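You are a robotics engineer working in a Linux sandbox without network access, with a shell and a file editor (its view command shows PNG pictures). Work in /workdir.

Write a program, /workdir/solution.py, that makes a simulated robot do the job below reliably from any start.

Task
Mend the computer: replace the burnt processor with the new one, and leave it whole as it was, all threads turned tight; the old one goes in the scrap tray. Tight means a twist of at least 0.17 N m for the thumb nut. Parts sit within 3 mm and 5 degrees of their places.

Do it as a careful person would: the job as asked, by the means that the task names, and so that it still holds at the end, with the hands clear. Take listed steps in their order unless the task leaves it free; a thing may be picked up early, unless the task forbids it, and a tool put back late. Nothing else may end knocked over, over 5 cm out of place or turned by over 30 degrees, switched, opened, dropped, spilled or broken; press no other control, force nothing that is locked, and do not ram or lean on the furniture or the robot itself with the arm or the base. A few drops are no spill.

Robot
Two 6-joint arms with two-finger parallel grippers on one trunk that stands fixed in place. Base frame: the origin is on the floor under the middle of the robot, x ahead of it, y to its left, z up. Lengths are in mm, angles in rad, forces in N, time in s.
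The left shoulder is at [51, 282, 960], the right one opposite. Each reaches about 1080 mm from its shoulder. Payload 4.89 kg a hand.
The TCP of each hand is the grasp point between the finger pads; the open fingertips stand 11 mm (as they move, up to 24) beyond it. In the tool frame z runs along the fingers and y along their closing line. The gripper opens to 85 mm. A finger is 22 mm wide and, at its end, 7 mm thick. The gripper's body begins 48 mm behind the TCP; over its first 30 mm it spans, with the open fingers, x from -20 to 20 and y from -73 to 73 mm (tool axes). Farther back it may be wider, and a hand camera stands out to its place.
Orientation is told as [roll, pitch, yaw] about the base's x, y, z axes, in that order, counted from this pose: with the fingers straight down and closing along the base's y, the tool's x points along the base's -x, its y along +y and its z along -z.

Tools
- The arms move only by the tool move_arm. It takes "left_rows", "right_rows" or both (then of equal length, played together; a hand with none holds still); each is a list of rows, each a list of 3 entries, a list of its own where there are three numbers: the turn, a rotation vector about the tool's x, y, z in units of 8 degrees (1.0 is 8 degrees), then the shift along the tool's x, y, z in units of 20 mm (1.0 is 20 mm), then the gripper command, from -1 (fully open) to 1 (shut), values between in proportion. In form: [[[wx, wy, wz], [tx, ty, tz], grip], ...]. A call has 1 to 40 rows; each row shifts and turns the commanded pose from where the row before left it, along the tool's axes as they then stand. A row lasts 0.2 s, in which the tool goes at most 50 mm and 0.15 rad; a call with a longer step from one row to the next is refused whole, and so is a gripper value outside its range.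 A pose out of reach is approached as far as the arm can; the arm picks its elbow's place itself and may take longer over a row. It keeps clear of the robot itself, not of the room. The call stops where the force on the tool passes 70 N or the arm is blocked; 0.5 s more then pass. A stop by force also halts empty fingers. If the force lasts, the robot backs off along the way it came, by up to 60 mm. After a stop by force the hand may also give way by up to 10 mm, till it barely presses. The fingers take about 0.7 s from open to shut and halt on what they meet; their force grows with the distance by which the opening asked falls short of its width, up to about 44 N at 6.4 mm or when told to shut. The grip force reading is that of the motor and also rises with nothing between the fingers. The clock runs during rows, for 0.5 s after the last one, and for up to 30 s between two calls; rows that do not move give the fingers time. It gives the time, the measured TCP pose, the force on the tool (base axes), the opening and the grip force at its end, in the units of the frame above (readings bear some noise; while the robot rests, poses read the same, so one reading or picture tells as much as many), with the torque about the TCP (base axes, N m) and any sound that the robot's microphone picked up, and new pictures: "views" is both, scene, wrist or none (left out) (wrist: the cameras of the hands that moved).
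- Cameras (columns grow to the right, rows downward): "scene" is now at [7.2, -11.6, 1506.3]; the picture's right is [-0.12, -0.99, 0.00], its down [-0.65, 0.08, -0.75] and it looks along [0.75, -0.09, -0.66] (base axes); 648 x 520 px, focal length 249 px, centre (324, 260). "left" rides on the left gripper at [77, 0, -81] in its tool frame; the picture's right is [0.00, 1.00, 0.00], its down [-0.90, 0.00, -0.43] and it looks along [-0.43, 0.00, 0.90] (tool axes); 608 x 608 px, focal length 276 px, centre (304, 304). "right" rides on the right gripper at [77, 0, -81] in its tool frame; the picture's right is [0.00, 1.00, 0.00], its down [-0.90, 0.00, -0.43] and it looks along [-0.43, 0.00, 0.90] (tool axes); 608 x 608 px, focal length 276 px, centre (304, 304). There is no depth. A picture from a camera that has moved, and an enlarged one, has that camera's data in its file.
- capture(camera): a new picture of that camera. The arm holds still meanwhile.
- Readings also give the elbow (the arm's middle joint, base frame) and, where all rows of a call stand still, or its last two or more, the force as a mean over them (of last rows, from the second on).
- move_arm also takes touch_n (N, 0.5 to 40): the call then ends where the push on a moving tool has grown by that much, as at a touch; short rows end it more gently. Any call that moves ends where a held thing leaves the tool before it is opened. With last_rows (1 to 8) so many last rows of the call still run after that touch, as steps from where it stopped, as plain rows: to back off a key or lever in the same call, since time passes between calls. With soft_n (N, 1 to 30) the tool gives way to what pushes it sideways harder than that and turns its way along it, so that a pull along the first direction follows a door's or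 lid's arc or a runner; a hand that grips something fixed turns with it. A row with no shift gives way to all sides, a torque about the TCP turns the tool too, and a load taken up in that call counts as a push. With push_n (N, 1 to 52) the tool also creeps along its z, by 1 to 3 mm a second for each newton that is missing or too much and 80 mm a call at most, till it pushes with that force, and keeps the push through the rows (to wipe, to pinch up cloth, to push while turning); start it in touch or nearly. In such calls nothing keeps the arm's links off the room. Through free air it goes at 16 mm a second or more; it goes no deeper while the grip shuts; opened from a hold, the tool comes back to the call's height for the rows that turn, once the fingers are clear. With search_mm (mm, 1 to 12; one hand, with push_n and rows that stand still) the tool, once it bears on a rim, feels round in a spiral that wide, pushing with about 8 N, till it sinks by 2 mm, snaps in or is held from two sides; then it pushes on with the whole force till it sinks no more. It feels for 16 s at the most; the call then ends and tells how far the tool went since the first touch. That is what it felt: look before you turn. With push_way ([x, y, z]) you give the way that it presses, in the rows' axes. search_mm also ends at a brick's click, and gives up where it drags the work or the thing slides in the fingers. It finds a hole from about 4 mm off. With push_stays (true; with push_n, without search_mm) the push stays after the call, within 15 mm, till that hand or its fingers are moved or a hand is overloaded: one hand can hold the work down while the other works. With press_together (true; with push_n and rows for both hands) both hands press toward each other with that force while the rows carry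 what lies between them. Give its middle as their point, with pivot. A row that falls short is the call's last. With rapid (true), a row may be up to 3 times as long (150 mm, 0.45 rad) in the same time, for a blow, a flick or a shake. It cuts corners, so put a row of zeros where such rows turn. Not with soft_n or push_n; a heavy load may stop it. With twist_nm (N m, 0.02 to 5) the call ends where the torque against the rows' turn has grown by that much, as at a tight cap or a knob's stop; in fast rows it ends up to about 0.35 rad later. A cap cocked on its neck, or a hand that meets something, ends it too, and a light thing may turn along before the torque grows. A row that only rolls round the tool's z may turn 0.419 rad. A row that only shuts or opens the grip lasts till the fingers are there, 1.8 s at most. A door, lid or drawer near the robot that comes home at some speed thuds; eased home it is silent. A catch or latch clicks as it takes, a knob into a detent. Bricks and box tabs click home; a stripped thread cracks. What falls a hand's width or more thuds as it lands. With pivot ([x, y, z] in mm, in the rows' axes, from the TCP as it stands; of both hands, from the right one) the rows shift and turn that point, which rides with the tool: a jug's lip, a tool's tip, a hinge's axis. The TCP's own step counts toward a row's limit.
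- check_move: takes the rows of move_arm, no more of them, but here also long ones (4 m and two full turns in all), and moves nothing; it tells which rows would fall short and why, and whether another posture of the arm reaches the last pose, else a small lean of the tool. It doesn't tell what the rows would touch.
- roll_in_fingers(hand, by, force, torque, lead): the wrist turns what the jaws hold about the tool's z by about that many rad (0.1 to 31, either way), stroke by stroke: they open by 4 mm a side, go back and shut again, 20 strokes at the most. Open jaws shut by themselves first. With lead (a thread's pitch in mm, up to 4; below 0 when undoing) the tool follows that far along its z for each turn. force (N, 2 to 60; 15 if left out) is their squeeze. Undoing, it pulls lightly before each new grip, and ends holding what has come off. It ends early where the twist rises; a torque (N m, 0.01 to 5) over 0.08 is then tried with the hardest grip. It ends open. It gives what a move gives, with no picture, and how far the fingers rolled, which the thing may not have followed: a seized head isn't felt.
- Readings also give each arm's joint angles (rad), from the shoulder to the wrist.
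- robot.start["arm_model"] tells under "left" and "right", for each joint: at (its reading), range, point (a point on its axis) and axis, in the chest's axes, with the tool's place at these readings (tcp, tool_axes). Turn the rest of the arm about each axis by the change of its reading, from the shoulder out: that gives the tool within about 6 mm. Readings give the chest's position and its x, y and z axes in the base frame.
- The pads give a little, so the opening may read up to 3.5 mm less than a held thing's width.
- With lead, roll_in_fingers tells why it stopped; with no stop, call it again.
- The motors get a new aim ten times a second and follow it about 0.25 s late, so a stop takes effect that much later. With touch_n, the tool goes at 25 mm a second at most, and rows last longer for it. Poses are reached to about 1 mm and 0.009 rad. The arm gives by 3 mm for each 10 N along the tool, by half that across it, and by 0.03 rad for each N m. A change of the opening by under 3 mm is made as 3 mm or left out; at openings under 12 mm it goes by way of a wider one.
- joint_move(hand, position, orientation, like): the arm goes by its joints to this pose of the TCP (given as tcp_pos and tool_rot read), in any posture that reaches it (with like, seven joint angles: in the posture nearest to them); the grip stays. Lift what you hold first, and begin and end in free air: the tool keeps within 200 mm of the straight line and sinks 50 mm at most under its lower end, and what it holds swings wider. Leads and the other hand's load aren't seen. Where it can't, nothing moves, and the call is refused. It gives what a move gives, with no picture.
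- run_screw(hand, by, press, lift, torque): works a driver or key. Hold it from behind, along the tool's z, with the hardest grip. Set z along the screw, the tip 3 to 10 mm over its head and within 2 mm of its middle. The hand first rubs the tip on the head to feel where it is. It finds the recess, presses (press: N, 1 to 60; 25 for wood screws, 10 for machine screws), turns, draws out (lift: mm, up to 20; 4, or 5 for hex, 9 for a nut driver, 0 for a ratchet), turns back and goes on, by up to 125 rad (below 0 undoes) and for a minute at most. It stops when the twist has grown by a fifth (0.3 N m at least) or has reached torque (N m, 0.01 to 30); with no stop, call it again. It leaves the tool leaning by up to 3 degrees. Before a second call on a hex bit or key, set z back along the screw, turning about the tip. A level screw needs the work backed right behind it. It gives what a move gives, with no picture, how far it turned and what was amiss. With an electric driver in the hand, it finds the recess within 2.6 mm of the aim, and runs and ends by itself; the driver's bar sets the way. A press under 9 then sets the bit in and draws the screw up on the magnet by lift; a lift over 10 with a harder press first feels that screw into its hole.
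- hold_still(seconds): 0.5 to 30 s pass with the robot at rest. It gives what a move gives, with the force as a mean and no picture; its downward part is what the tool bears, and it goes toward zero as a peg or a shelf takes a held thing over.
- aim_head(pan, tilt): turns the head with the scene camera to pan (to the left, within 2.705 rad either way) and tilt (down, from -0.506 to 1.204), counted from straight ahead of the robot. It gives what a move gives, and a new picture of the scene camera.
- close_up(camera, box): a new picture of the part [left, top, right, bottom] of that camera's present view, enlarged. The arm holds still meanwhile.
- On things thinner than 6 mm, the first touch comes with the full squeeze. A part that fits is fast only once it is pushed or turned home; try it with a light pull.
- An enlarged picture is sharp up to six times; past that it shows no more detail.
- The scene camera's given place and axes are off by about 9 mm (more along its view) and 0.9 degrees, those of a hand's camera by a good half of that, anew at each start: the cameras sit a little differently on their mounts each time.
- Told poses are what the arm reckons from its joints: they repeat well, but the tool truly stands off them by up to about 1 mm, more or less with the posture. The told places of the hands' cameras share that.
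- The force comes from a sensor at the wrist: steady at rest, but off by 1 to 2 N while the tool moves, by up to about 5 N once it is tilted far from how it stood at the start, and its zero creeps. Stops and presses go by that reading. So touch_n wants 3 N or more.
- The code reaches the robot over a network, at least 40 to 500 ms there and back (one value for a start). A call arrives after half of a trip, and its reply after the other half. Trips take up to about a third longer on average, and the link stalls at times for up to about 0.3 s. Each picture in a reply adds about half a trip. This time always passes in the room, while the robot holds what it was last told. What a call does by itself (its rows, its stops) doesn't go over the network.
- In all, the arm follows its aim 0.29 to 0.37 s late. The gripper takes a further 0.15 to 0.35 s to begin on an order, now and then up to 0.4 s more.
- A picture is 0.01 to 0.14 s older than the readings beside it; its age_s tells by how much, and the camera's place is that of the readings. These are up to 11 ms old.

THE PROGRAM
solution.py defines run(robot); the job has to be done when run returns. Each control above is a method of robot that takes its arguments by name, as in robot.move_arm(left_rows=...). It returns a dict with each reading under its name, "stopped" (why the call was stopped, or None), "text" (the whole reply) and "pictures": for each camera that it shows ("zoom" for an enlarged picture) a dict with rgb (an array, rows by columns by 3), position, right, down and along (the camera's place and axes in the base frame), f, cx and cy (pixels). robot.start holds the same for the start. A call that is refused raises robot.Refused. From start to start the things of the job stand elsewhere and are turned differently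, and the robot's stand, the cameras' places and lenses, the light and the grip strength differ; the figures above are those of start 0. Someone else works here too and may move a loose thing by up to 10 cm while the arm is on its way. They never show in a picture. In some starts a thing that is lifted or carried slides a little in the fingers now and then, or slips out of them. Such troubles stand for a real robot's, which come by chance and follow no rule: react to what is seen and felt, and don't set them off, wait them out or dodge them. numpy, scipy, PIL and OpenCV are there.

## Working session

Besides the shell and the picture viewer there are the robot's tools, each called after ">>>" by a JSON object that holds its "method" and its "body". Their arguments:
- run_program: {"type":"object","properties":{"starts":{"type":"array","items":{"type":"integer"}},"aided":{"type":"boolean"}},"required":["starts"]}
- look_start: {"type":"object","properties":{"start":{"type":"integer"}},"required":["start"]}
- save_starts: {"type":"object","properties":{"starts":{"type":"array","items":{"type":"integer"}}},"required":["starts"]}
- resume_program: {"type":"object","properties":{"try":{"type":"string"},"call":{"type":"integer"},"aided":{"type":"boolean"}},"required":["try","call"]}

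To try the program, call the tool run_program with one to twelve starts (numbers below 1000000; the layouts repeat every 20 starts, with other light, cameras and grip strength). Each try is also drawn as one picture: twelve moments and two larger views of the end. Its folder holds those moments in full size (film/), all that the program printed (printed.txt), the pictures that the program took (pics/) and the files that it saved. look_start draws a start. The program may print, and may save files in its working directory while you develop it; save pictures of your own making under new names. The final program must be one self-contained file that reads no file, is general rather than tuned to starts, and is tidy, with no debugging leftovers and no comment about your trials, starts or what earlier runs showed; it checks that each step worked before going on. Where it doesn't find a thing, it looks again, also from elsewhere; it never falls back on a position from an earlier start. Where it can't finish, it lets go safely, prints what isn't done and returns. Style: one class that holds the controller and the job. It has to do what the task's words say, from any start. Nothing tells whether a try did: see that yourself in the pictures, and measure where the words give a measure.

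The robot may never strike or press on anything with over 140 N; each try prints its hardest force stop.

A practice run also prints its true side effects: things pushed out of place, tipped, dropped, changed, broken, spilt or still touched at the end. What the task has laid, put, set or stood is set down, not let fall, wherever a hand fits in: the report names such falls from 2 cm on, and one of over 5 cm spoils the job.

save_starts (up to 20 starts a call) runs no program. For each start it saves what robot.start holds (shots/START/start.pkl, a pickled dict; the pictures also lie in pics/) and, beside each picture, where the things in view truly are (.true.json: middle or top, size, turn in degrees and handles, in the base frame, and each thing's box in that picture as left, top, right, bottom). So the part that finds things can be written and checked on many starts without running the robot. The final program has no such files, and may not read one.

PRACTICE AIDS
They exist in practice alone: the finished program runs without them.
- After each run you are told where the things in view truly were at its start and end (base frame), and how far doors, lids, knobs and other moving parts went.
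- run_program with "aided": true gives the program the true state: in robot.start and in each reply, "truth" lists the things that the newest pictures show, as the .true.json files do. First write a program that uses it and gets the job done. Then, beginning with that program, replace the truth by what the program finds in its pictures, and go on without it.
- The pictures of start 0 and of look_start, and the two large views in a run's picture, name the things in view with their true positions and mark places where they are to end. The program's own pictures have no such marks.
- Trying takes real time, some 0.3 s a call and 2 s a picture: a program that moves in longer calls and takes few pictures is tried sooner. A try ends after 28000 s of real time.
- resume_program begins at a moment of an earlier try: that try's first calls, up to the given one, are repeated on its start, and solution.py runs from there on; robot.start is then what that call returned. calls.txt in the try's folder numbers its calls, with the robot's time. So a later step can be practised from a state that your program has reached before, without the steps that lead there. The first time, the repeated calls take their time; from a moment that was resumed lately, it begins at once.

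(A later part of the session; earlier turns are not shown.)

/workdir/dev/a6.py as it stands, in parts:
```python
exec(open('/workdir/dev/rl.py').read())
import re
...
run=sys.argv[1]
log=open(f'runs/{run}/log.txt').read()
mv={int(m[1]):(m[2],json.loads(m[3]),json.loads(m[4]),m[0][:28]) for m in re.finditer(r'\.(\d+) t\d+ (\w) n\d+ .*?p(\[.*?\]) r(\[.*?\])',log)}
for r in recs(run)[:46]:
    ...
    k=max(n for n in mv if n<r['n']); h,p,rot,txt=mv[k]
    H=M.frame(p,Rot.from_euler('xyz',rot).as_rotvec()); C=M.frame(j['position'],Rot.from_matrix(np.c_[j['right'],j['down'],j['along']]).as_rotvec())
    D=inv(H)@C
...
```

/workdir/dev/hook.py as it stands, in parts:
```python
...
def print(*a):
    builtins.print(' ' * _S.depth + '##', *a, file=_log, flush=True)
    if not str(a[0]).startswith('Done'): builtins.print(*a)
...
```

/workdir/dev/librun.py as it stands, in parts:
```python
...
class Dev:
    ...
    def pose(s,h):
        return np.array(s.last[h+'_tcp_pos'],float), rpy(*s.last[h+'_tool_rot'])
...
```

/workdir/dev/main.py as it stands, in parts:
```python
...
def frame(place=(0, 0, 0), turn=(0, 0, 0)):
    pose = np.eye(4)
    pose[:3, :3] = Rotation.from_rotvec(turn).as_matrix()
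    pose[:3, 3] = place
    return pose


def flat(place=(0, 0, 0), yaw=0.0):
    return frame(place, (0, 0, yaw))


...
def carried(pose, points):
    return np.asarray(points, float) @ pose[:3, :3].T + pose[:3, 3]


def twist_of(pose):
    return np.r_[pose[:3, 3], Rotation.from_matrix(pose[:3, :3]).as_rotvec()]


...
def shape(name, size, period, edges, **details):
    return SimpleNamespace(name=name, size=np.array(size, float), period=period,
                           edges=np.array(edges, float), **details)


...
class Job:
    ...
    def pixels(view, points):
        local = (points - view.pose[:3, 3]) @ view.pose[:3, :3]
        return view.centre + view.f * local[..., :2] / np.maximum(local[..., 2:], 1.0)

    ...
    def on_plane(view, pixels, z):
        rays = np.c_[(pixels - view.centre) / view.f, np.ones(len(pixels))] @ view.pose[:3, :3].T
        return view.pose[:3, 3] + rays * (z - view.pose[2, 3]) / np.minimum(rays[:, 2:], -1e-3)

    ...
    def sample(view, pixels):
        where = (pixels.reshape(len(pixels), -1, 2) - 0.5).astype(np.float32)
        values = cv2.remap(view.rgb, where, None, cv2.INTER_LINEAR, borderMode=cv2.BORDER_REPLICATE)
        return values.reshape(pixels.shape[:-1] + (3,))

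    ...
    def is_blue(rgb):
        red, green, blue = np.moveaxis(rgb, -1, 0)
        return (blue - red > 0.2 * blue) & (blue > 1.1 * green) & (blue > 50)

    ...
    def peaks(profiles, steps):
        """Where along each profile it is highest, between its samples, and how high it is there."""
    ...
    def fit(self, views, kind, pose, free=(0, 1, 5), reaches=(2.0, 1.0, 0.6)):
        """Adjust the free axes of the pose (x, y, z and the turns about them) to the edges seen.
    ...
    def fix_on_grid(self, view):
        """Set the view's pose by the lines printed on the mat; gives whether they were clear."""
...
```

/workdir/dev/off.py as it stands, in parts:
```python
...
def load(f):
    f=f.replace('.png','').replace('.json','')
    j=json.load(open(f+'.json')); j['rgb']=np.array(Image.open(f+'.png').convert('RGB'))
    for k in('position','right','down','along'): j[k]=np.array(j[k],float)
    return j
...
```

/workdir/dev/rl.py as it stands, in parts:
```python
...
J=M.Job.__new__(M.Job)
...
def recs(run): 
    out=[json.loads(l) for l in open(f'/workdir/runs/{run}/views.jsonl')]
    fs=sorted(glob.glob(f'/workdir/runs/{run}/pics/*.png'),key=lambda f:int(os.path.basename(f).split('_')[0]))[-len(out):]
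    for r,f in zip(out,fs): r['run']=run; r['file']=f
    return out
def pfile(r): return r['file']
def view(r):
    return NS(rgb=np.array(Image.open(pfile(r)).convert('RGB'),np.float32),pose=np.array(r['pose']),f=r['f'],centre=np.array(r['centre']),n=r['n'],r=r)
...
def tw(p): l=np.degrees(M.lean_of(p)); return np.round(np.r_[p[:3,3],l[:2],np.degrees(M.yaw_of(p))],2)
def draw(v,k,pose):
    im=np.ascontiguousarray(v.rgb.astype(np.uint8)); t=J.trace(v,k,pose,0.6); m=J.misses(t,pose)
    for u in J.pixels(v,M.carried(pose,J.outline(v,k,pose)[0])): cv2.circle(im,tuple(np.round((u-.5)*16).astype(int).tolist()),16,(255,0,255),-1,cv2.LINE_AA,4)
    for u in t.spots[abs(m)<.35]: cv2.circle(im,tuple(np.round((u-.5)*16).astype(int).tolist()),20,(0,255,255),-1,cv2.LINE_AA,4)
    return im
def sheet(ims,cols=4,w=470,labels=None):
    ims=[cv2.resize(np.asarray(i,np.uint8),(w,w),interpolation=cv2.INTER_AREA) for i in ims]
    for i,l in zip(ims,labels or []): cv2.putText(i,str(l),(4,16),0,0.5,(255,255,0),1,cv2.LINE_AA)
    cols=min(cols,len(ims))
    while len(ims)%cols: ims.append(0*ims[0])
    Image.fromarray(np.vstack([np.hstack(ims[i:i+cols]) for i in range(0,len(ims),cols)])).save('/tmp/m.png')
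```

```bash
cd /workdir; cat > dev/a7.py <<'E'
exec(open('/workdir/dev/rl.py').read())
import re
from scipy.spatial.transform import Rotation as Rot
from scipy.optimize import least_squares
for run in sys.argv[1:]:
    log=open(f'runs/{run}/log.txt').read()
    mv={int(m[1]):(m[2],json.loads(m[3]),json.loads(m[4]),m[0][:28]) for m in re.finditer(r'\.(\d+) t\d+ (\w) n\d+ .*?p(\[.*?\]) r(\[.*?\])',log)}
    S={'l':[],'r':[]}
    for r in recs(run):
        if r['what']!='capture': continue
        j=json.load(open(pfile(r).replace('.png','.json')))
        k=max(n for n in mv if n<r['n']); h,p,rot,txt=mv[k]
        H=M.frame(p,Rot.from_euler('xyz',rot).as_rotvec()); C=M.frame(j['position'],Rot.from_matrix(np.c_[j['right'],j['down'],j['along']]).as_rotvec())
        v=view(r)
        if J.fix_on_grid(v): S[h].append((r['n'],H,C,v.pose,np.array(r['org'])))
    pickle.dump(S,open(f'/tmp/cal_{run}.pkl','wb'))
    for h in S:
        s=S[h]; nom=inv(s[0][1])@s[0][2]
        for name,idx,m0 in (('tcp',1,nom),('cam',2,np.eye(4))):
            b0=M.flat(-s[0][4])
            def err(c,full=False):
                B=M.frame(c[:3],c[3:6]/200)@b0; Mo=m0@M.frame(c[6:9],c[9:]/200)
                e=[]
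                for x in s:
                    P=B@x[idx]@Mo
                    # error of the point seen on the mat / at 150 mm
                    pt=M.carried(x[3],(0,0,170)); e.append(np.r_[M.carried(P,(0,0,170))-pt, M.twist_of(inv(x[3])@P)[3:]*100])
                return np.array(e) if full else np.array(e).ravel()
            c=least_squares(err,np.zeros(12),loss='soft_l1',f_scale=0.3).x
            e=err(c,True)
            print(run,h,name,len(s),'base',c[:6].round(2),'mount',c[6:].round(1),'rms',np.sqrt((e**2).mean(0)).round(2),'max',abs(e).max(0).round(1))
E
time python3 dev/a7.py 011_start0 011_start1 011_start4 011_start5
```

```text
Traceback (most recent call last):
  File "/workdir/dev/a7.py", line 20, in <module>
    b0=M.flat(-s[0][4])
              ^^^^^^^^
TypeError: bad operand type for unary -: 'NoneType'

real	0m8.618s
user	0m8.500s
sys	0m0.651s
```

```bash
cd /workdir; sed -i "s/v.pose,np.array(r\['org'\]))/v.pose,np.array(r['org'] or ORG[run[-1]]))/; s/^for run in sys.argv/ORG={'0':(815.4,-120,749),'1':(815.4,-70,749),'4':(865.4,30,749),'5':(815.4,80,749)}\nfor run in sys.argv/" dev/a7.py; time python3 dev/a7.py 011_start0 011_start1 011_start4 011_start5
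```

```text
011_start0 l tcp 9 base [ 1.14  0.62  0.05 -0.04 -0.13 -0.27] mount [ 4.3 -1.9  2.4  1.3  0.2  0. ] rms [0.09 0.1  0.2  0.06 0.08 0.07] max [0.2 0.2 0.5 0.1 0.1 0.1]
011_start0 l cam 9 base [ 1.28 -0.34 -0.68 -0.27 -0.31  0.18] mount [ 5.5 -1.1  1.9  1.7  0.2  0.5] rms [0.13 0.11 0.15 0.05 0.06 0.05] max [0.3 0.2 0.3 0.1 0.1 0.1]
011_start0 r tcp 22 base [ 1.61  0.05  1.02  0.22 -0.35 -0.01] mount [ 2.6  1.6  8.2 -0.1  0.8  0.6] rms [0.2  0.24 0.25 0.09 0.08 0.08] max [0.4 0.5 0.8 0.2 0.2 0.2]
011_start0 r cam 22 base [ 0.2  -0.15  2.04  0.21 -0.35  0.01] mount [2.5 2.3 9.9 0.2 0.9 0.5] rms [0.17 0.22 0.22 0.09 0.08 0.05] max [0.3 0.6 0.7 0.3 0.2 0.1]
011_start1 l tcp 7 base [ 0.96 -0.08  0.09 -0.01 -0.13  0.21] mount [ 1.9 -0.9 -2.3 -0.1 -0.7 -0.1] rms [0.12 0.09 0.19 0.06 0.08 0.14] max [0.2 0.2 0.3 0.1 0.1 0.2]
011_start1 l cam 7 base [ 0.76  1.02 -1.02  0.41  0.12 -0.24] mount [ 0.8 -0.9 -3.3 -0.4 -0.7 -0.7] rms [0.05 0.1  0.17 0.04 0.03 0.02] max [0.1 0.1 0.3 0.1 0.1 0.1]
011_start1 r tcp 8 base [ 0.66  0.23  0.23  0.11 -0.01  0.22] mount [-1.2  1.9 10.8 -1.7 -1.1  1. ] rms [0.07 0.17 0.17 0.08 0.12 0.18] max [0.2 0.3 0.3 0.1 0.2 0.3]
011_start1 r cam 8 base [1.24 0.72 1.53 0.39 0.26 0.31] mount [-1.6  0.2 11.5 -2.1 -1.1  0.9] rms [0.11 0.12 0.16 0.04 0.04 0.04] max [0.2 0.3 0.3 0.1 0.1 0.1]
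011_start4 l tcp 7 base [0.5  0.37 0.4  0.03 0.05 0.1 ] mount [ 0.   2.3  4.3  2.6 -0.3 -0.7] rms [0.12 0.16 0.17 0.07 0.06 0.08] max [0.2 0.3 0.3 0.1 0.1 0.1]
011_start4 l cam 7 base [ 0.45  1.27 -0.3   0.19  0.25  0.46] mount [-0.1  2.3  4.   2.2 -0.9 -0.3] rms [0.13 0.08 0.1  0.02 0.04 0.01] max [0.3 0.1 0.2 0.1 0.1 0. ]
011_start4 r tcp 10 base [ 0.76  0.31 -0.21  0.04 -0.05  0.02] mount [ 5.6 -3.8 -4.   0.6 -0.6 -0.5] rms [0.15 0.19 0.15 0.1  0.08 0.05] max [0.3 0.4 0.2 0.2 0.1 0.1]
011_start4 r cam 10 base [ 1.2   1.57  1.25  0.28  0.17 -0.17] mount [ 4.4 -5.1 -2.7  0.3 -0.5 -0.7] rms [0.11 0.15 0.21 0.04 0.08 0.05] max [0.2 0.4 0.5 0.1 0.2 0.1]
011_start5 l tcp 7 base [0.55 1.01 0.04 0.16 0.1  0.05] mount [ 2.9  0.6 16.7 -0.1  2.   0.8] rms [0.07 0.19 0.31 0.08 0.09 0.09] max [0.1 0.4 0.7 0.1 0.2 0.2]
011_start5 l cam 7 base [-0.46  1.35 -0.83  0.49 -0.08 -0.37] mount [ 2.7  1.6 16.6  0.1  1.9  0.3] rms [0.06 0.1  0.13 0.05 0.06 0.05] max [0.1 0.2 0.2 0.1 0.1 0.1]
011_start5 r tcp 7 base [ 0.76  0.14 -0.05  0.08 -0.07  0.42] mount [-0.8 -3.  -4.6 -0.7 -1.   0.3] rms [0.09 0.19 0.19 0.05 0.06 0.1 ] max [0.1 0.4 0.5 0.1 0.1 0.1]
011_start5 r cam 7 base [-0.18  1.94  1.57  0.3  -0.19  0.33] mount [-2.1 -2.7 -2.7 -0.6 -1.1  0.2] rms [0.08 0.12 0.14 0.05 0.05 0.02] max [0.1 0.2 0.2 0.1 0.1 0. ]
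real	0m25.021s
user	0m24.544s
sys	0m1.579s
```

```bash
cd /workdir; cat > dev/a8.py <<'E'
exec(open('/workdir/dev/rl.py').read())
import re
from scipy.spatial.transform import Rotation as Rot
from scipy.optimize import least_squares
from scipy.ndimage import gaussian_filter1d
GRID=50
def gridspots(view,reach=2):
    self=J
    lines = np.array([(x, y, 1, 0) for x in range(-100, 101, GRID) for y in np.arange(-262.5, 263, 12.5) if y % GRID]
                         + [(x, y, 0, 1) for y in range(-250, 251, GRID) for x in np.arange(-137.5, 138, 12.5) if x % GRID])
    points, normals = (np.c_[pair, np.zeros(len(lines))] for pair in (lines[:, :2], lines[:, 2:]))
    steps = np.arange(-reach - 3, reach + 3.01, 0.25)
    strips = self.pixels(view, points[:, None, None] + normals[:, None, None] * steps[:, None, None]+ normals[:, None, None, (1, 0, 2)] * np.arange(-5, 6)[:, None])
    colours = self.sample(view, strips)
    brightness = np.log(colours.mean(2)[..., :2].sum(-1) + 5)
    ridges = -gaussian_filter1d(brightness, 3, 1, order=2, mode='nearest')
    offsets, strength = self.peaks(ridges[:, 12:-12], steps[12:-12])
    seen = ((self.is_blue(colours).mean((1, 2)) > 0.97)& ((strips > 0) & (strips < view.rgb.shape[1::-1])).all((1, 2, 3)))
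    seen &= strength > 0.5 * np.median(strength[seen])
    return self.pixels(view, (points + normals * offsets[:, None])[seen]),points[seen],normals[seen]
for run in sys.argv[1:]:
    S=pickle.load(open(f'/tmp/cal_{run}.pkl','rb')); R={r['n']:r for r in recs(run)}
    for h,s in S.items():
        s=s[:10]; obs=[]
        for n,H,C,P,org in s:
            v=view(R[n]); v.pose=P; obs.append((v,)+gridspots(v))
        def err(c,free):
            k=np.zeros(4); k[free]=c[6*len(s):]
            e=[]
            for i,(v,spots,pts,nrm) in enumerate(obs):
                u=(spots-v.centre-k[1:3])/(v.f*(1+k[0]/100)); u=u*(1+k[3]/100*(u**2).sum(1,keepdims=True))
                vv=NS(pose=v.pose@M.frame(c[6*i:6*i+3],c[6*i+3:6*i+6]/200),f=1,centre=np.zeros(2))
                e.append(((J.on_plane(vv,u,0)-pts)*nrm).sum(1)*200/norm(pts-v.pose[:3,3],axis=1))
            return np.concatenate(e)
        for free in ([],[0],[0,1,2,3]):
            r=least_squares(err,np.zeros(6*len(s)+len(free)),args=(free,),loss='cauchy',f_scale=0.15,max_nfev=25)
            print(run,h,obs[0][0].f,len(r.fun),'free',free,r.x[6*len(s):].round(2),'med',np.median(abs(r.fun)).round(4),flush=True)
E
time python3 dev/a8.py 011_start0 011_start5
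```

```text
011_start0 l 275.8 1183 free [] [] med 0.0305
011_start0 l 275.8 1183 free [0] [-0.2] med 0.0319
011_start0 l 275.8 1183 free [0, 1, 2, 3] [-0.74  0.09 -0.86  0.02] med 0.0314
011_start0 r 275.8 1373 free [] [] med 0.038
011_start0 r 275.8 1373 free [0] [0.01] med 0.0381
011_start0 r 275.8 1373 free [0, 1, 2, 3] [ 0.12  0.01  0.16 -0.02] med 0.0383
011_start5 l 275.8 968 free [] [] med 0.0239
011_start5 l 275.8 968 free [0] [0.04] med 0.0238
011_start5 l 275.8 968 free [0, 1, 2, 3] [-0.01 -0.01 -0.1  -0.02] med 0.0234
011_start5 r 275.8 874 free [] [] med 0.029
011_start5 r 275.8 874 free [0] [0.13] med 0.0292
011_start5 r 275.8 874 free [0, 1, 2, 3] [-0.13  0.   -0.49 -0.05] med 0.0306
real	0m6.498s
user	0m10.457s
sys	0m0.331s
```

```bash
cd /workdir; cat dev/dims.py; cat > dev/data.py <<'E'
exec(open('/workdir/dev/rl.py').read())
import re
from scipy.spatial.transform import Rotation as Rot
from scipy.optimize import least_squares
def calib(s,first=None):
    s=s[:first]; m0=inv(s[0][1])@s[0][2]; b0=M.flat(-s[0][4])
    def parts(c): return M.frame(c[:3],c[3:6]/200)@b0, m0@M.frame(c[6:9],c[9:]/200)
    def err(c):
        B,Mo=parts(c); e=[]
        for x in s:
            d=M.flat((0,0,-200))@inv(x[3])@B@x[1]@Mo@M.flat((0,0,200))
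            e.append(M.twist_of(d)*(1,1,1,150,150,150))
        return np.ravel(e)
    return parts(least_squares(err,np.zeros(12),loss='soft_l1',f_scale=0.3).x)
def load(run,first=None):
    log=open(f'/workdir/runs/{run}/log.txt').read()
    mv={int(m[1]):(m[2],json.loads(m[3]),json.loads(m[4])) for m in re.finditer(r'\.(\d+) t\d+ (\w) n\d+ .*?p(\[.*?\]) r(\[.*?\])',log)}
    S=pickle.load(open(f'/tmp/cal_{run}.pkl','rb')); K={h:calib(S[h],first) for h in S}
    out=recs(run)
    for r in out:
        h,p,rot=mv[max(n for n in mv if n<r['n'])]; H=M.frame(p,Rot.from_euler('xyz',rot).as_rotvec())
        r['old']=r['pose']; r['where']=K[h][0]@H; r['pose']=r['where']@K[h][1]
    return out
E
cat > /tmp/x.py <<'E'
exec(open('/workdir/dev/data.py').read())
for run in ('011_start0','011_start4','011_start5','011_start1'):
  for first in (6,None):
    R=load(run,first); vs=[view(r) for r in R if r['kind']=='socket']
    g=M.flat((-60,0,0))
    print(run,first,[ (v.r['hand'][0],tw(J.fit([v],M.SOCKET,g)[0])[[0,1,5]].tolist()) for v in vs], 'joint',tw(J.fit(vs,M.SOCKET,g,M.ALL_AXES)[0]))
E
python3 /tmp/x.py
```

```text
from itertools import product
def mk(name,p):
    if name=='nut': e=M.ring(p['R'],15,p['side'])+M.ring(p['r'],15)
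    if name=='bar': e=M.oblong(p['hx'],p['hy'],6,p['side'])+M.ring(p['r'],6,at=(0,42))+M.ring(p['r'],6,at=(0,-42))
    if name=='fan': e=M.oblong(p['h'],p['h'],12,p['side'])+M.ring(p['R'],12)+M.ring(p['hub'],p['zh'])+sum((M.ring(p['r'],12,at=at) for at in product((-p['a'],p['a']),repeat=2)),[])
    if name=='cooler': e=sum((M.ring(p['R'],38.2,at=(0,s*42))+M.ring(p['r'],38.2,at=(0,s*42))+M.edge((s,0),p['o'],(-19,19),p['z'])+M.edge((0,s),p['o'],(-19,19),p['z'])+M.edge((s,0),p['i'],(-19,19),p['z'])+M.edge((0,s),p['i'],(-19,19),p['z']) for s in(-1,1)),[])
    if name=='chip': e=M.oblong(p['h'],p['h'],p['z'],p['side'])+M.oblong(p['l'],p['l'],6.1,p['ls'])
    if name=='socket': e=sum((M.edge((0,s),p['hy'],(-24,24),27.5)+M.edge((s,0),p['hx'],(13,24),27.5)+M.edge((s,0),p['hx'],(-24,-13),27.5)+M.ring(p['r'],p['z'],at=(0,s*42)) for s in(-1,1)),[])
    return np.array(e,float)
def tune(kind,p,groups,free=(0,1,2,5)):
    import copy
    keys=list(p); x0=np.array([p[k] for k in keys]); k=copy.copy(kind)
    poses=[g[1] for g in groups]; x=x0.copy(); n0=len(mk(kind.name,p))
    for it,reach in enumerate((2,1.5,1,.6,.6,.6)):
        k.edges=mk(kind.name,dict(zip(keys,x))); base=k.edges.copy(); D=[]
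        for i in range(len(x)):
            y=x.copy(); y[i]+=1e-4; e=mk(kind.name,dict(zip(keys,y)))
            D.append((e-base)/1e-4 if e.shape==base.shape else 0*base)
        D=np.array(D); tr=[]
        for gi,g in enumerate(groups):
            for v in g[0]:
                t=J.trace(v,k,poses[gi],reach)
                dxy=np.linalg.norm(t.points[:,None,:2]-base[None,:,:2],axis=2); idx=dxy.argmin(1)
                foot=abs(t.points[:,2]-base[idx,2])>0.01
                d=D[:,idx,:3].copy(); d[:,foot,2]-=D[:,idx,5][:,foot]
                tr.append((gi,t,d))
        fr=[g[2] if len(g)>2 else free for g in groups]; off=np.cumsum([len(x)]+[len(f) for f in fr])
        def P(z,gi):
            c=np.zeros(6); c[list(fr[gi])]=z[off[gi]:off[gi+1]]; return poses[gi]@M.frame(c[:3],c[3:]*.02)
        def res(z):
            Ps=[P(z,i) for i in range(len(groups))]
            return np.concatenate([((J.pixels(t.view,M.carried(Ps[gi],t.points+np.tensordot(z[:len(x)],d,1)))-t.spots)*t.across).sum(1) for gi,t,d in tr]+[.05*z])
        z=least_squares(res,np.zeros(off[-1]),loss='cauchy',f_scale=reach/4,max_nfev=12).x
        poses=[P(z,i) for i in range(len(groups))]; x=x+z[:len(x)]
    k.edges=mk(kind.name,dict(zip(keys,x)))
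    print(kind.name,dict(zip(keys,np.round(x,2).tolist())),'mad %.3f'%np.median(abs(res(z))))
    return k,poses
011_start0 6 [('r', [-59.6, -0.05, 0.03]), ('r', [-59.25, 0.04, -0.01])] joint [-59.42   0.59   0.58   1.37  -0.1    0.03]
011_start0 None [('r', [-59.81, -0.11, 0.02]), ('r', [-59.65, 0.07, -0.02])] joint [-59.71   0.49   0.45   1.19  -0.08   0.05]
011_start4 6 [('r', [-59.5, 0.16, -0.07]), ('r', [-59.63, 0.47, -0.07])] joint [-59.8    0.57   0.29   0.48   0.5   -0.08]
011_start4 None [('r', [-59.42, 0.08, -0.07]), ('r', [-59.56, 0.38, -0.07])] joint [-59.73   0.47   0.25   0.45   0.52  -0.08]
011_start5 6 [('r', [-60.4, 0.03, 0.24]), ('l', [-61.14, 0.49, 0.32])] joint [-61.     1.41   1.31   2.59   0.62   0.19]
011_start5 None [('r', [-60.52, -0.05, 0.25]), ('l', [-61.13, 0.45, 0.32])] joint [-61.39   1.49   1.43   2.89   1.12   0.21]
011_start1 6 [('r', [-60.19, -0.25, 0.01]), ('r', [-60.44, 1.49, -0.1])] joint [-60.42   0.27   0.64   1.03   0.39   0.05]
011_start1 None [('r', [-60.04, -0.33, 0.02]), ('r', [-60.01, 1.35, -0.09])] joint [-60.09   0.51   1.08   1.64   0.13   0.06]
```

```bash
cd /workdir; cat > /tmp/x.py <<'E'
exec(open('/workdir/dev/data.py').read())
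ims=[];L=[]
for run in ('011_start1','011_start5'):
    R=load(run); vs=[view(r) for r in R if r['kind']=='socket']
    for v in vs:
        p,s=J.fit([v],M.SOCKET,M.flat((-60,0,0))); ims.append(draw(v,M.SOCKET,p)); L.append('%d %.2f'%(v.n,s))
R=load('011_start5')
vs=[view(r) for r in R if r['kind']=='cooler' and r['caller']!='check_hold' and abs(np.array(r['guess'])[2,3]-30)<5]
for v in vs:
    p,s=J.fit([v],M.COOLER,M.flat((-61,0,30))); print(v.n,v.r['caller'],v.r['hand'],tw(p),round(s,2),tw(J.fit([v],M.COOLER,p,M.ALL_AXES)[0]), v.pose[:3,3].round(0))
    if len(ims)<8: ims.append(draw(v,M.COOLER,p)); L.append('%d %.2f'%(v.n,s))
sheet(ims,4,500,L)
E
python3 /tmp/x.py
```

```text
223 inspect left [-60.48   0.4   30.     0.     0.     0.19] 0.86 [-62.42  -1.51  32.63  -3.78   3.03  -0.07] [-64. -18. 244.]
227 grip left [-60.74   0.47  30.     0.     0.     0.16] 0.75 [-62.1   -0.67  31.98  -0.69   2.02   0.29] [-61. -66. 168.]
319 fit_in left [-60.52   1.07  30.     0.     0.     0.2 ] 0.75 [-60.49  -1.6   32.41  -1.59  -0.34  -0.04] [-63. -68. 129.]
322 inspect left [-60.49   0.86  30.     0.     0.     0.15] 0.88 [-62.25  -1.11  32.73  -3.84   2.66  -0.04] [-64. -18. 246.]
326 grip left [-60.53   0.87  30.     0.     0.     0.15] 0.8 [-62.04  -0.46  32.17  -0.93   2.24   0.22] [-63. -64. 172.]
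339 fit_in left [-60.49   1.32  30.     0.     0.     0.29] 0.75 [-60.48  -1.41  32.42  -1.72  -0.36  -0.  ] [-64. -67. 129.]
344 inspect left [-60.21   0.78  30.     0.     0.     0.24] 0.9 [-61.13   0.    31.1   -1.5    1.43   0.17] [-63. -19. 247.]
348 grip left [-60.58   1.08  30.     0.     0.     0.22] 0.8 [-62.05  -0.31  31.88  -1.06   2.23   0.26] [-62. -66. 169.]
361 fit_in left [-60.52  -0.13  30.     0.     0.     0.18] 0.76 [-61.52  -1.29  31.25  -0.69   1.44   0.17] [-60. -67. 131.]
364 inspect left [-60.37  -0.53  30.     0.     0.     0.19] 0.9 [-61.01  -1.07  30.85  -0.98   0.99   0.17] [-63. -21. 246.]
368 grip left [-60.87  -0.11  30.     0.     0.     0.23] 0.78 [-62.33  -1.37  31.9   -0.94   2.27   0.21] [-61. -68. 168.]
397 fit_in left [-61.29   0.81  30.     0.     0.    -0.07] 0.81 [-62.31  -0.3   31.11  -0.71   1.52  -0.06] [-60. -67. 131.]
400 inspect left [-61.12   0.67  30.     0.     0.    -0.07] 0.91 [-63.05  -1.23  33.05  -3.63   2.94  -0.23] [-64. -20. 246.]
404 grip left [-61.31   0.75  30.     0.     0.    -0.11] 0.8 [-62.86  -0.58  32.22  -0.93   2.32  -0.02] [-63. -64. 173.]
453 fit_in left [-60.82   1.    30.     0.     0.     0.39] 0.77 [-61.78  -0.27  31.32  -0.78   1.36   0.37] [-60. -68. 130.]
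458 inspect left [-60.82   0.62  30.     0.     0.     0.35] 0.9 [-61.67  -0.19  31.01  -1.58   1.29   0.32] [-63. -19. 247.]
```

View /tmp/m.png

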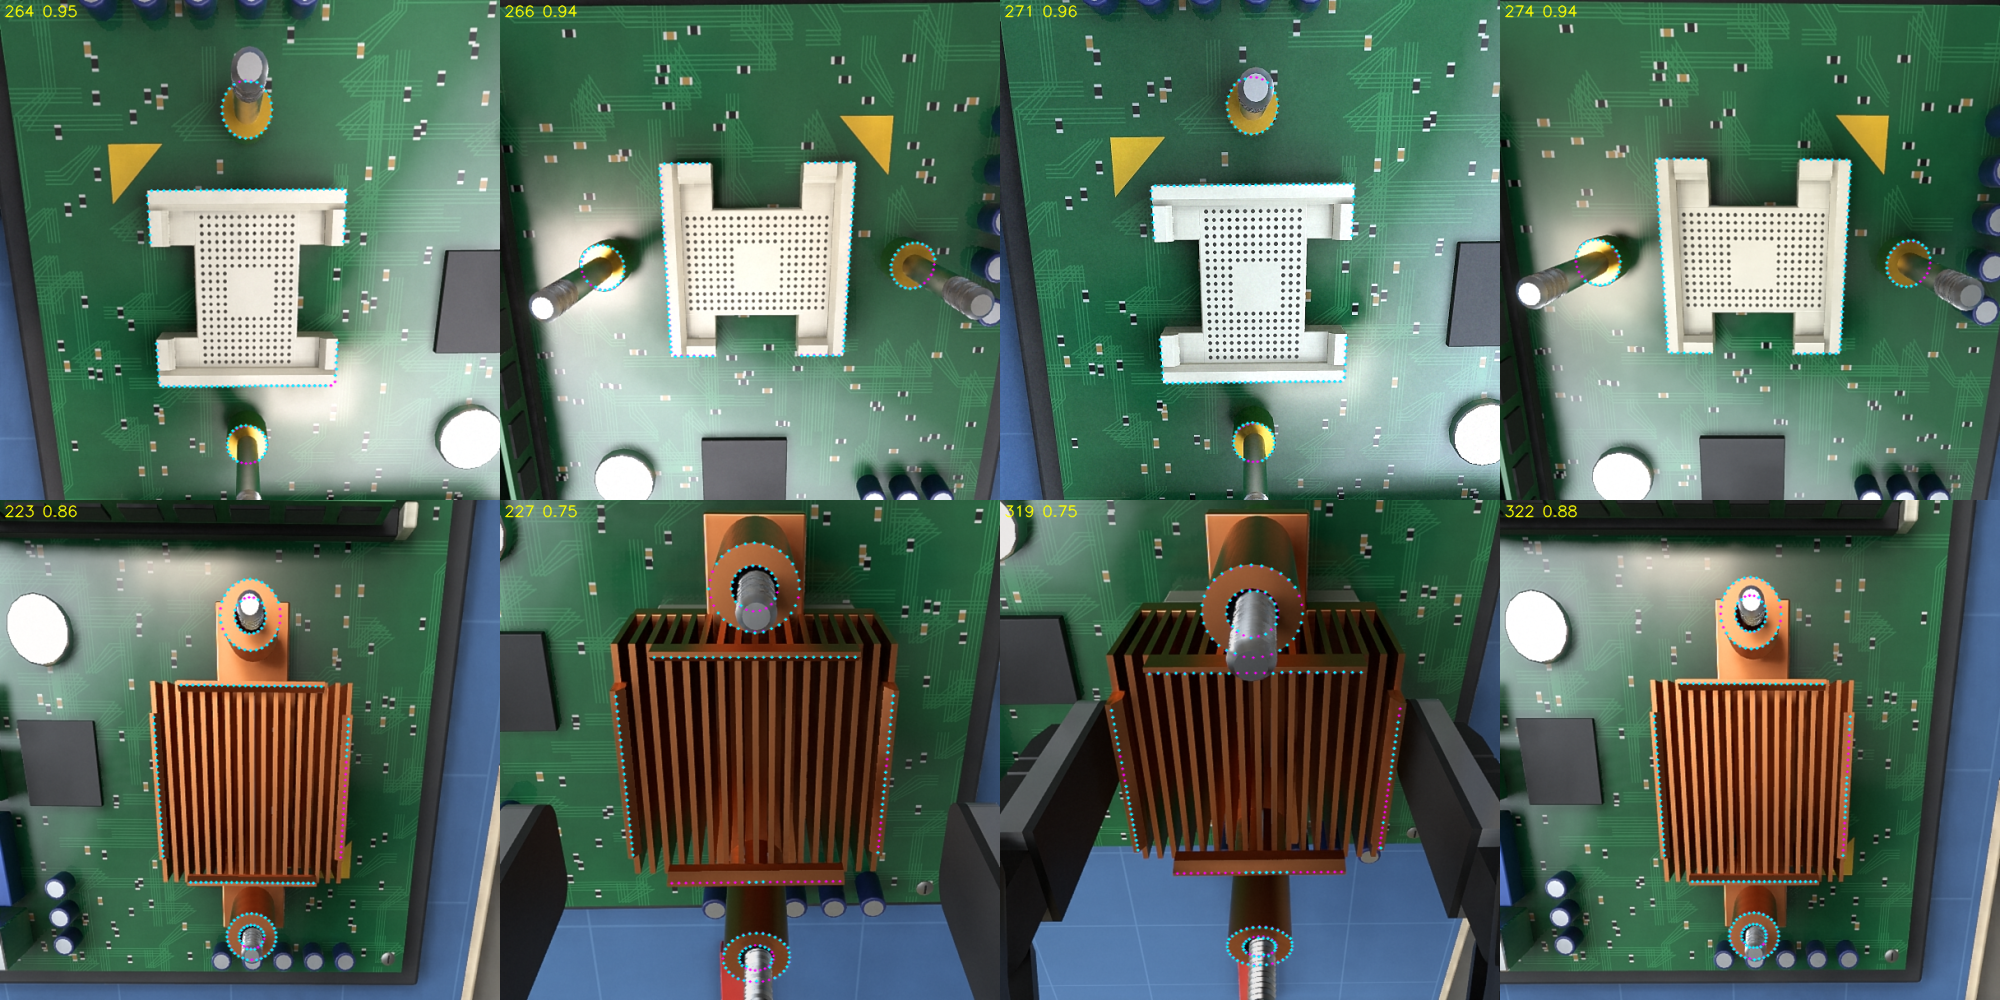

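```bash
cd /workdir; cat > /tmp/x.py <<'E'
exec(open('/workdir/dev/data.py').read())
R=load('011_start0'); ims=[];L=[]
for r in R:
    if r['what']=='capture' and r['n']>360:
        v=view(r); u=J.pixels(v,np.array([[-162,-262,3.]]))[0]
        if 30<u.min() and u.max()<578: 
            x,y=u.astype(int); x=np.clip(x,80,528); y=np.clip(y,80,528); ims+= [v.rgb, v.rgb[y-80:y+80,x-80:x+80]]; L+=[r['n']]*2
sheet(ims[:6],6,330,L)
E
python3 /tmp/x.py
```

```text
(no output)
```

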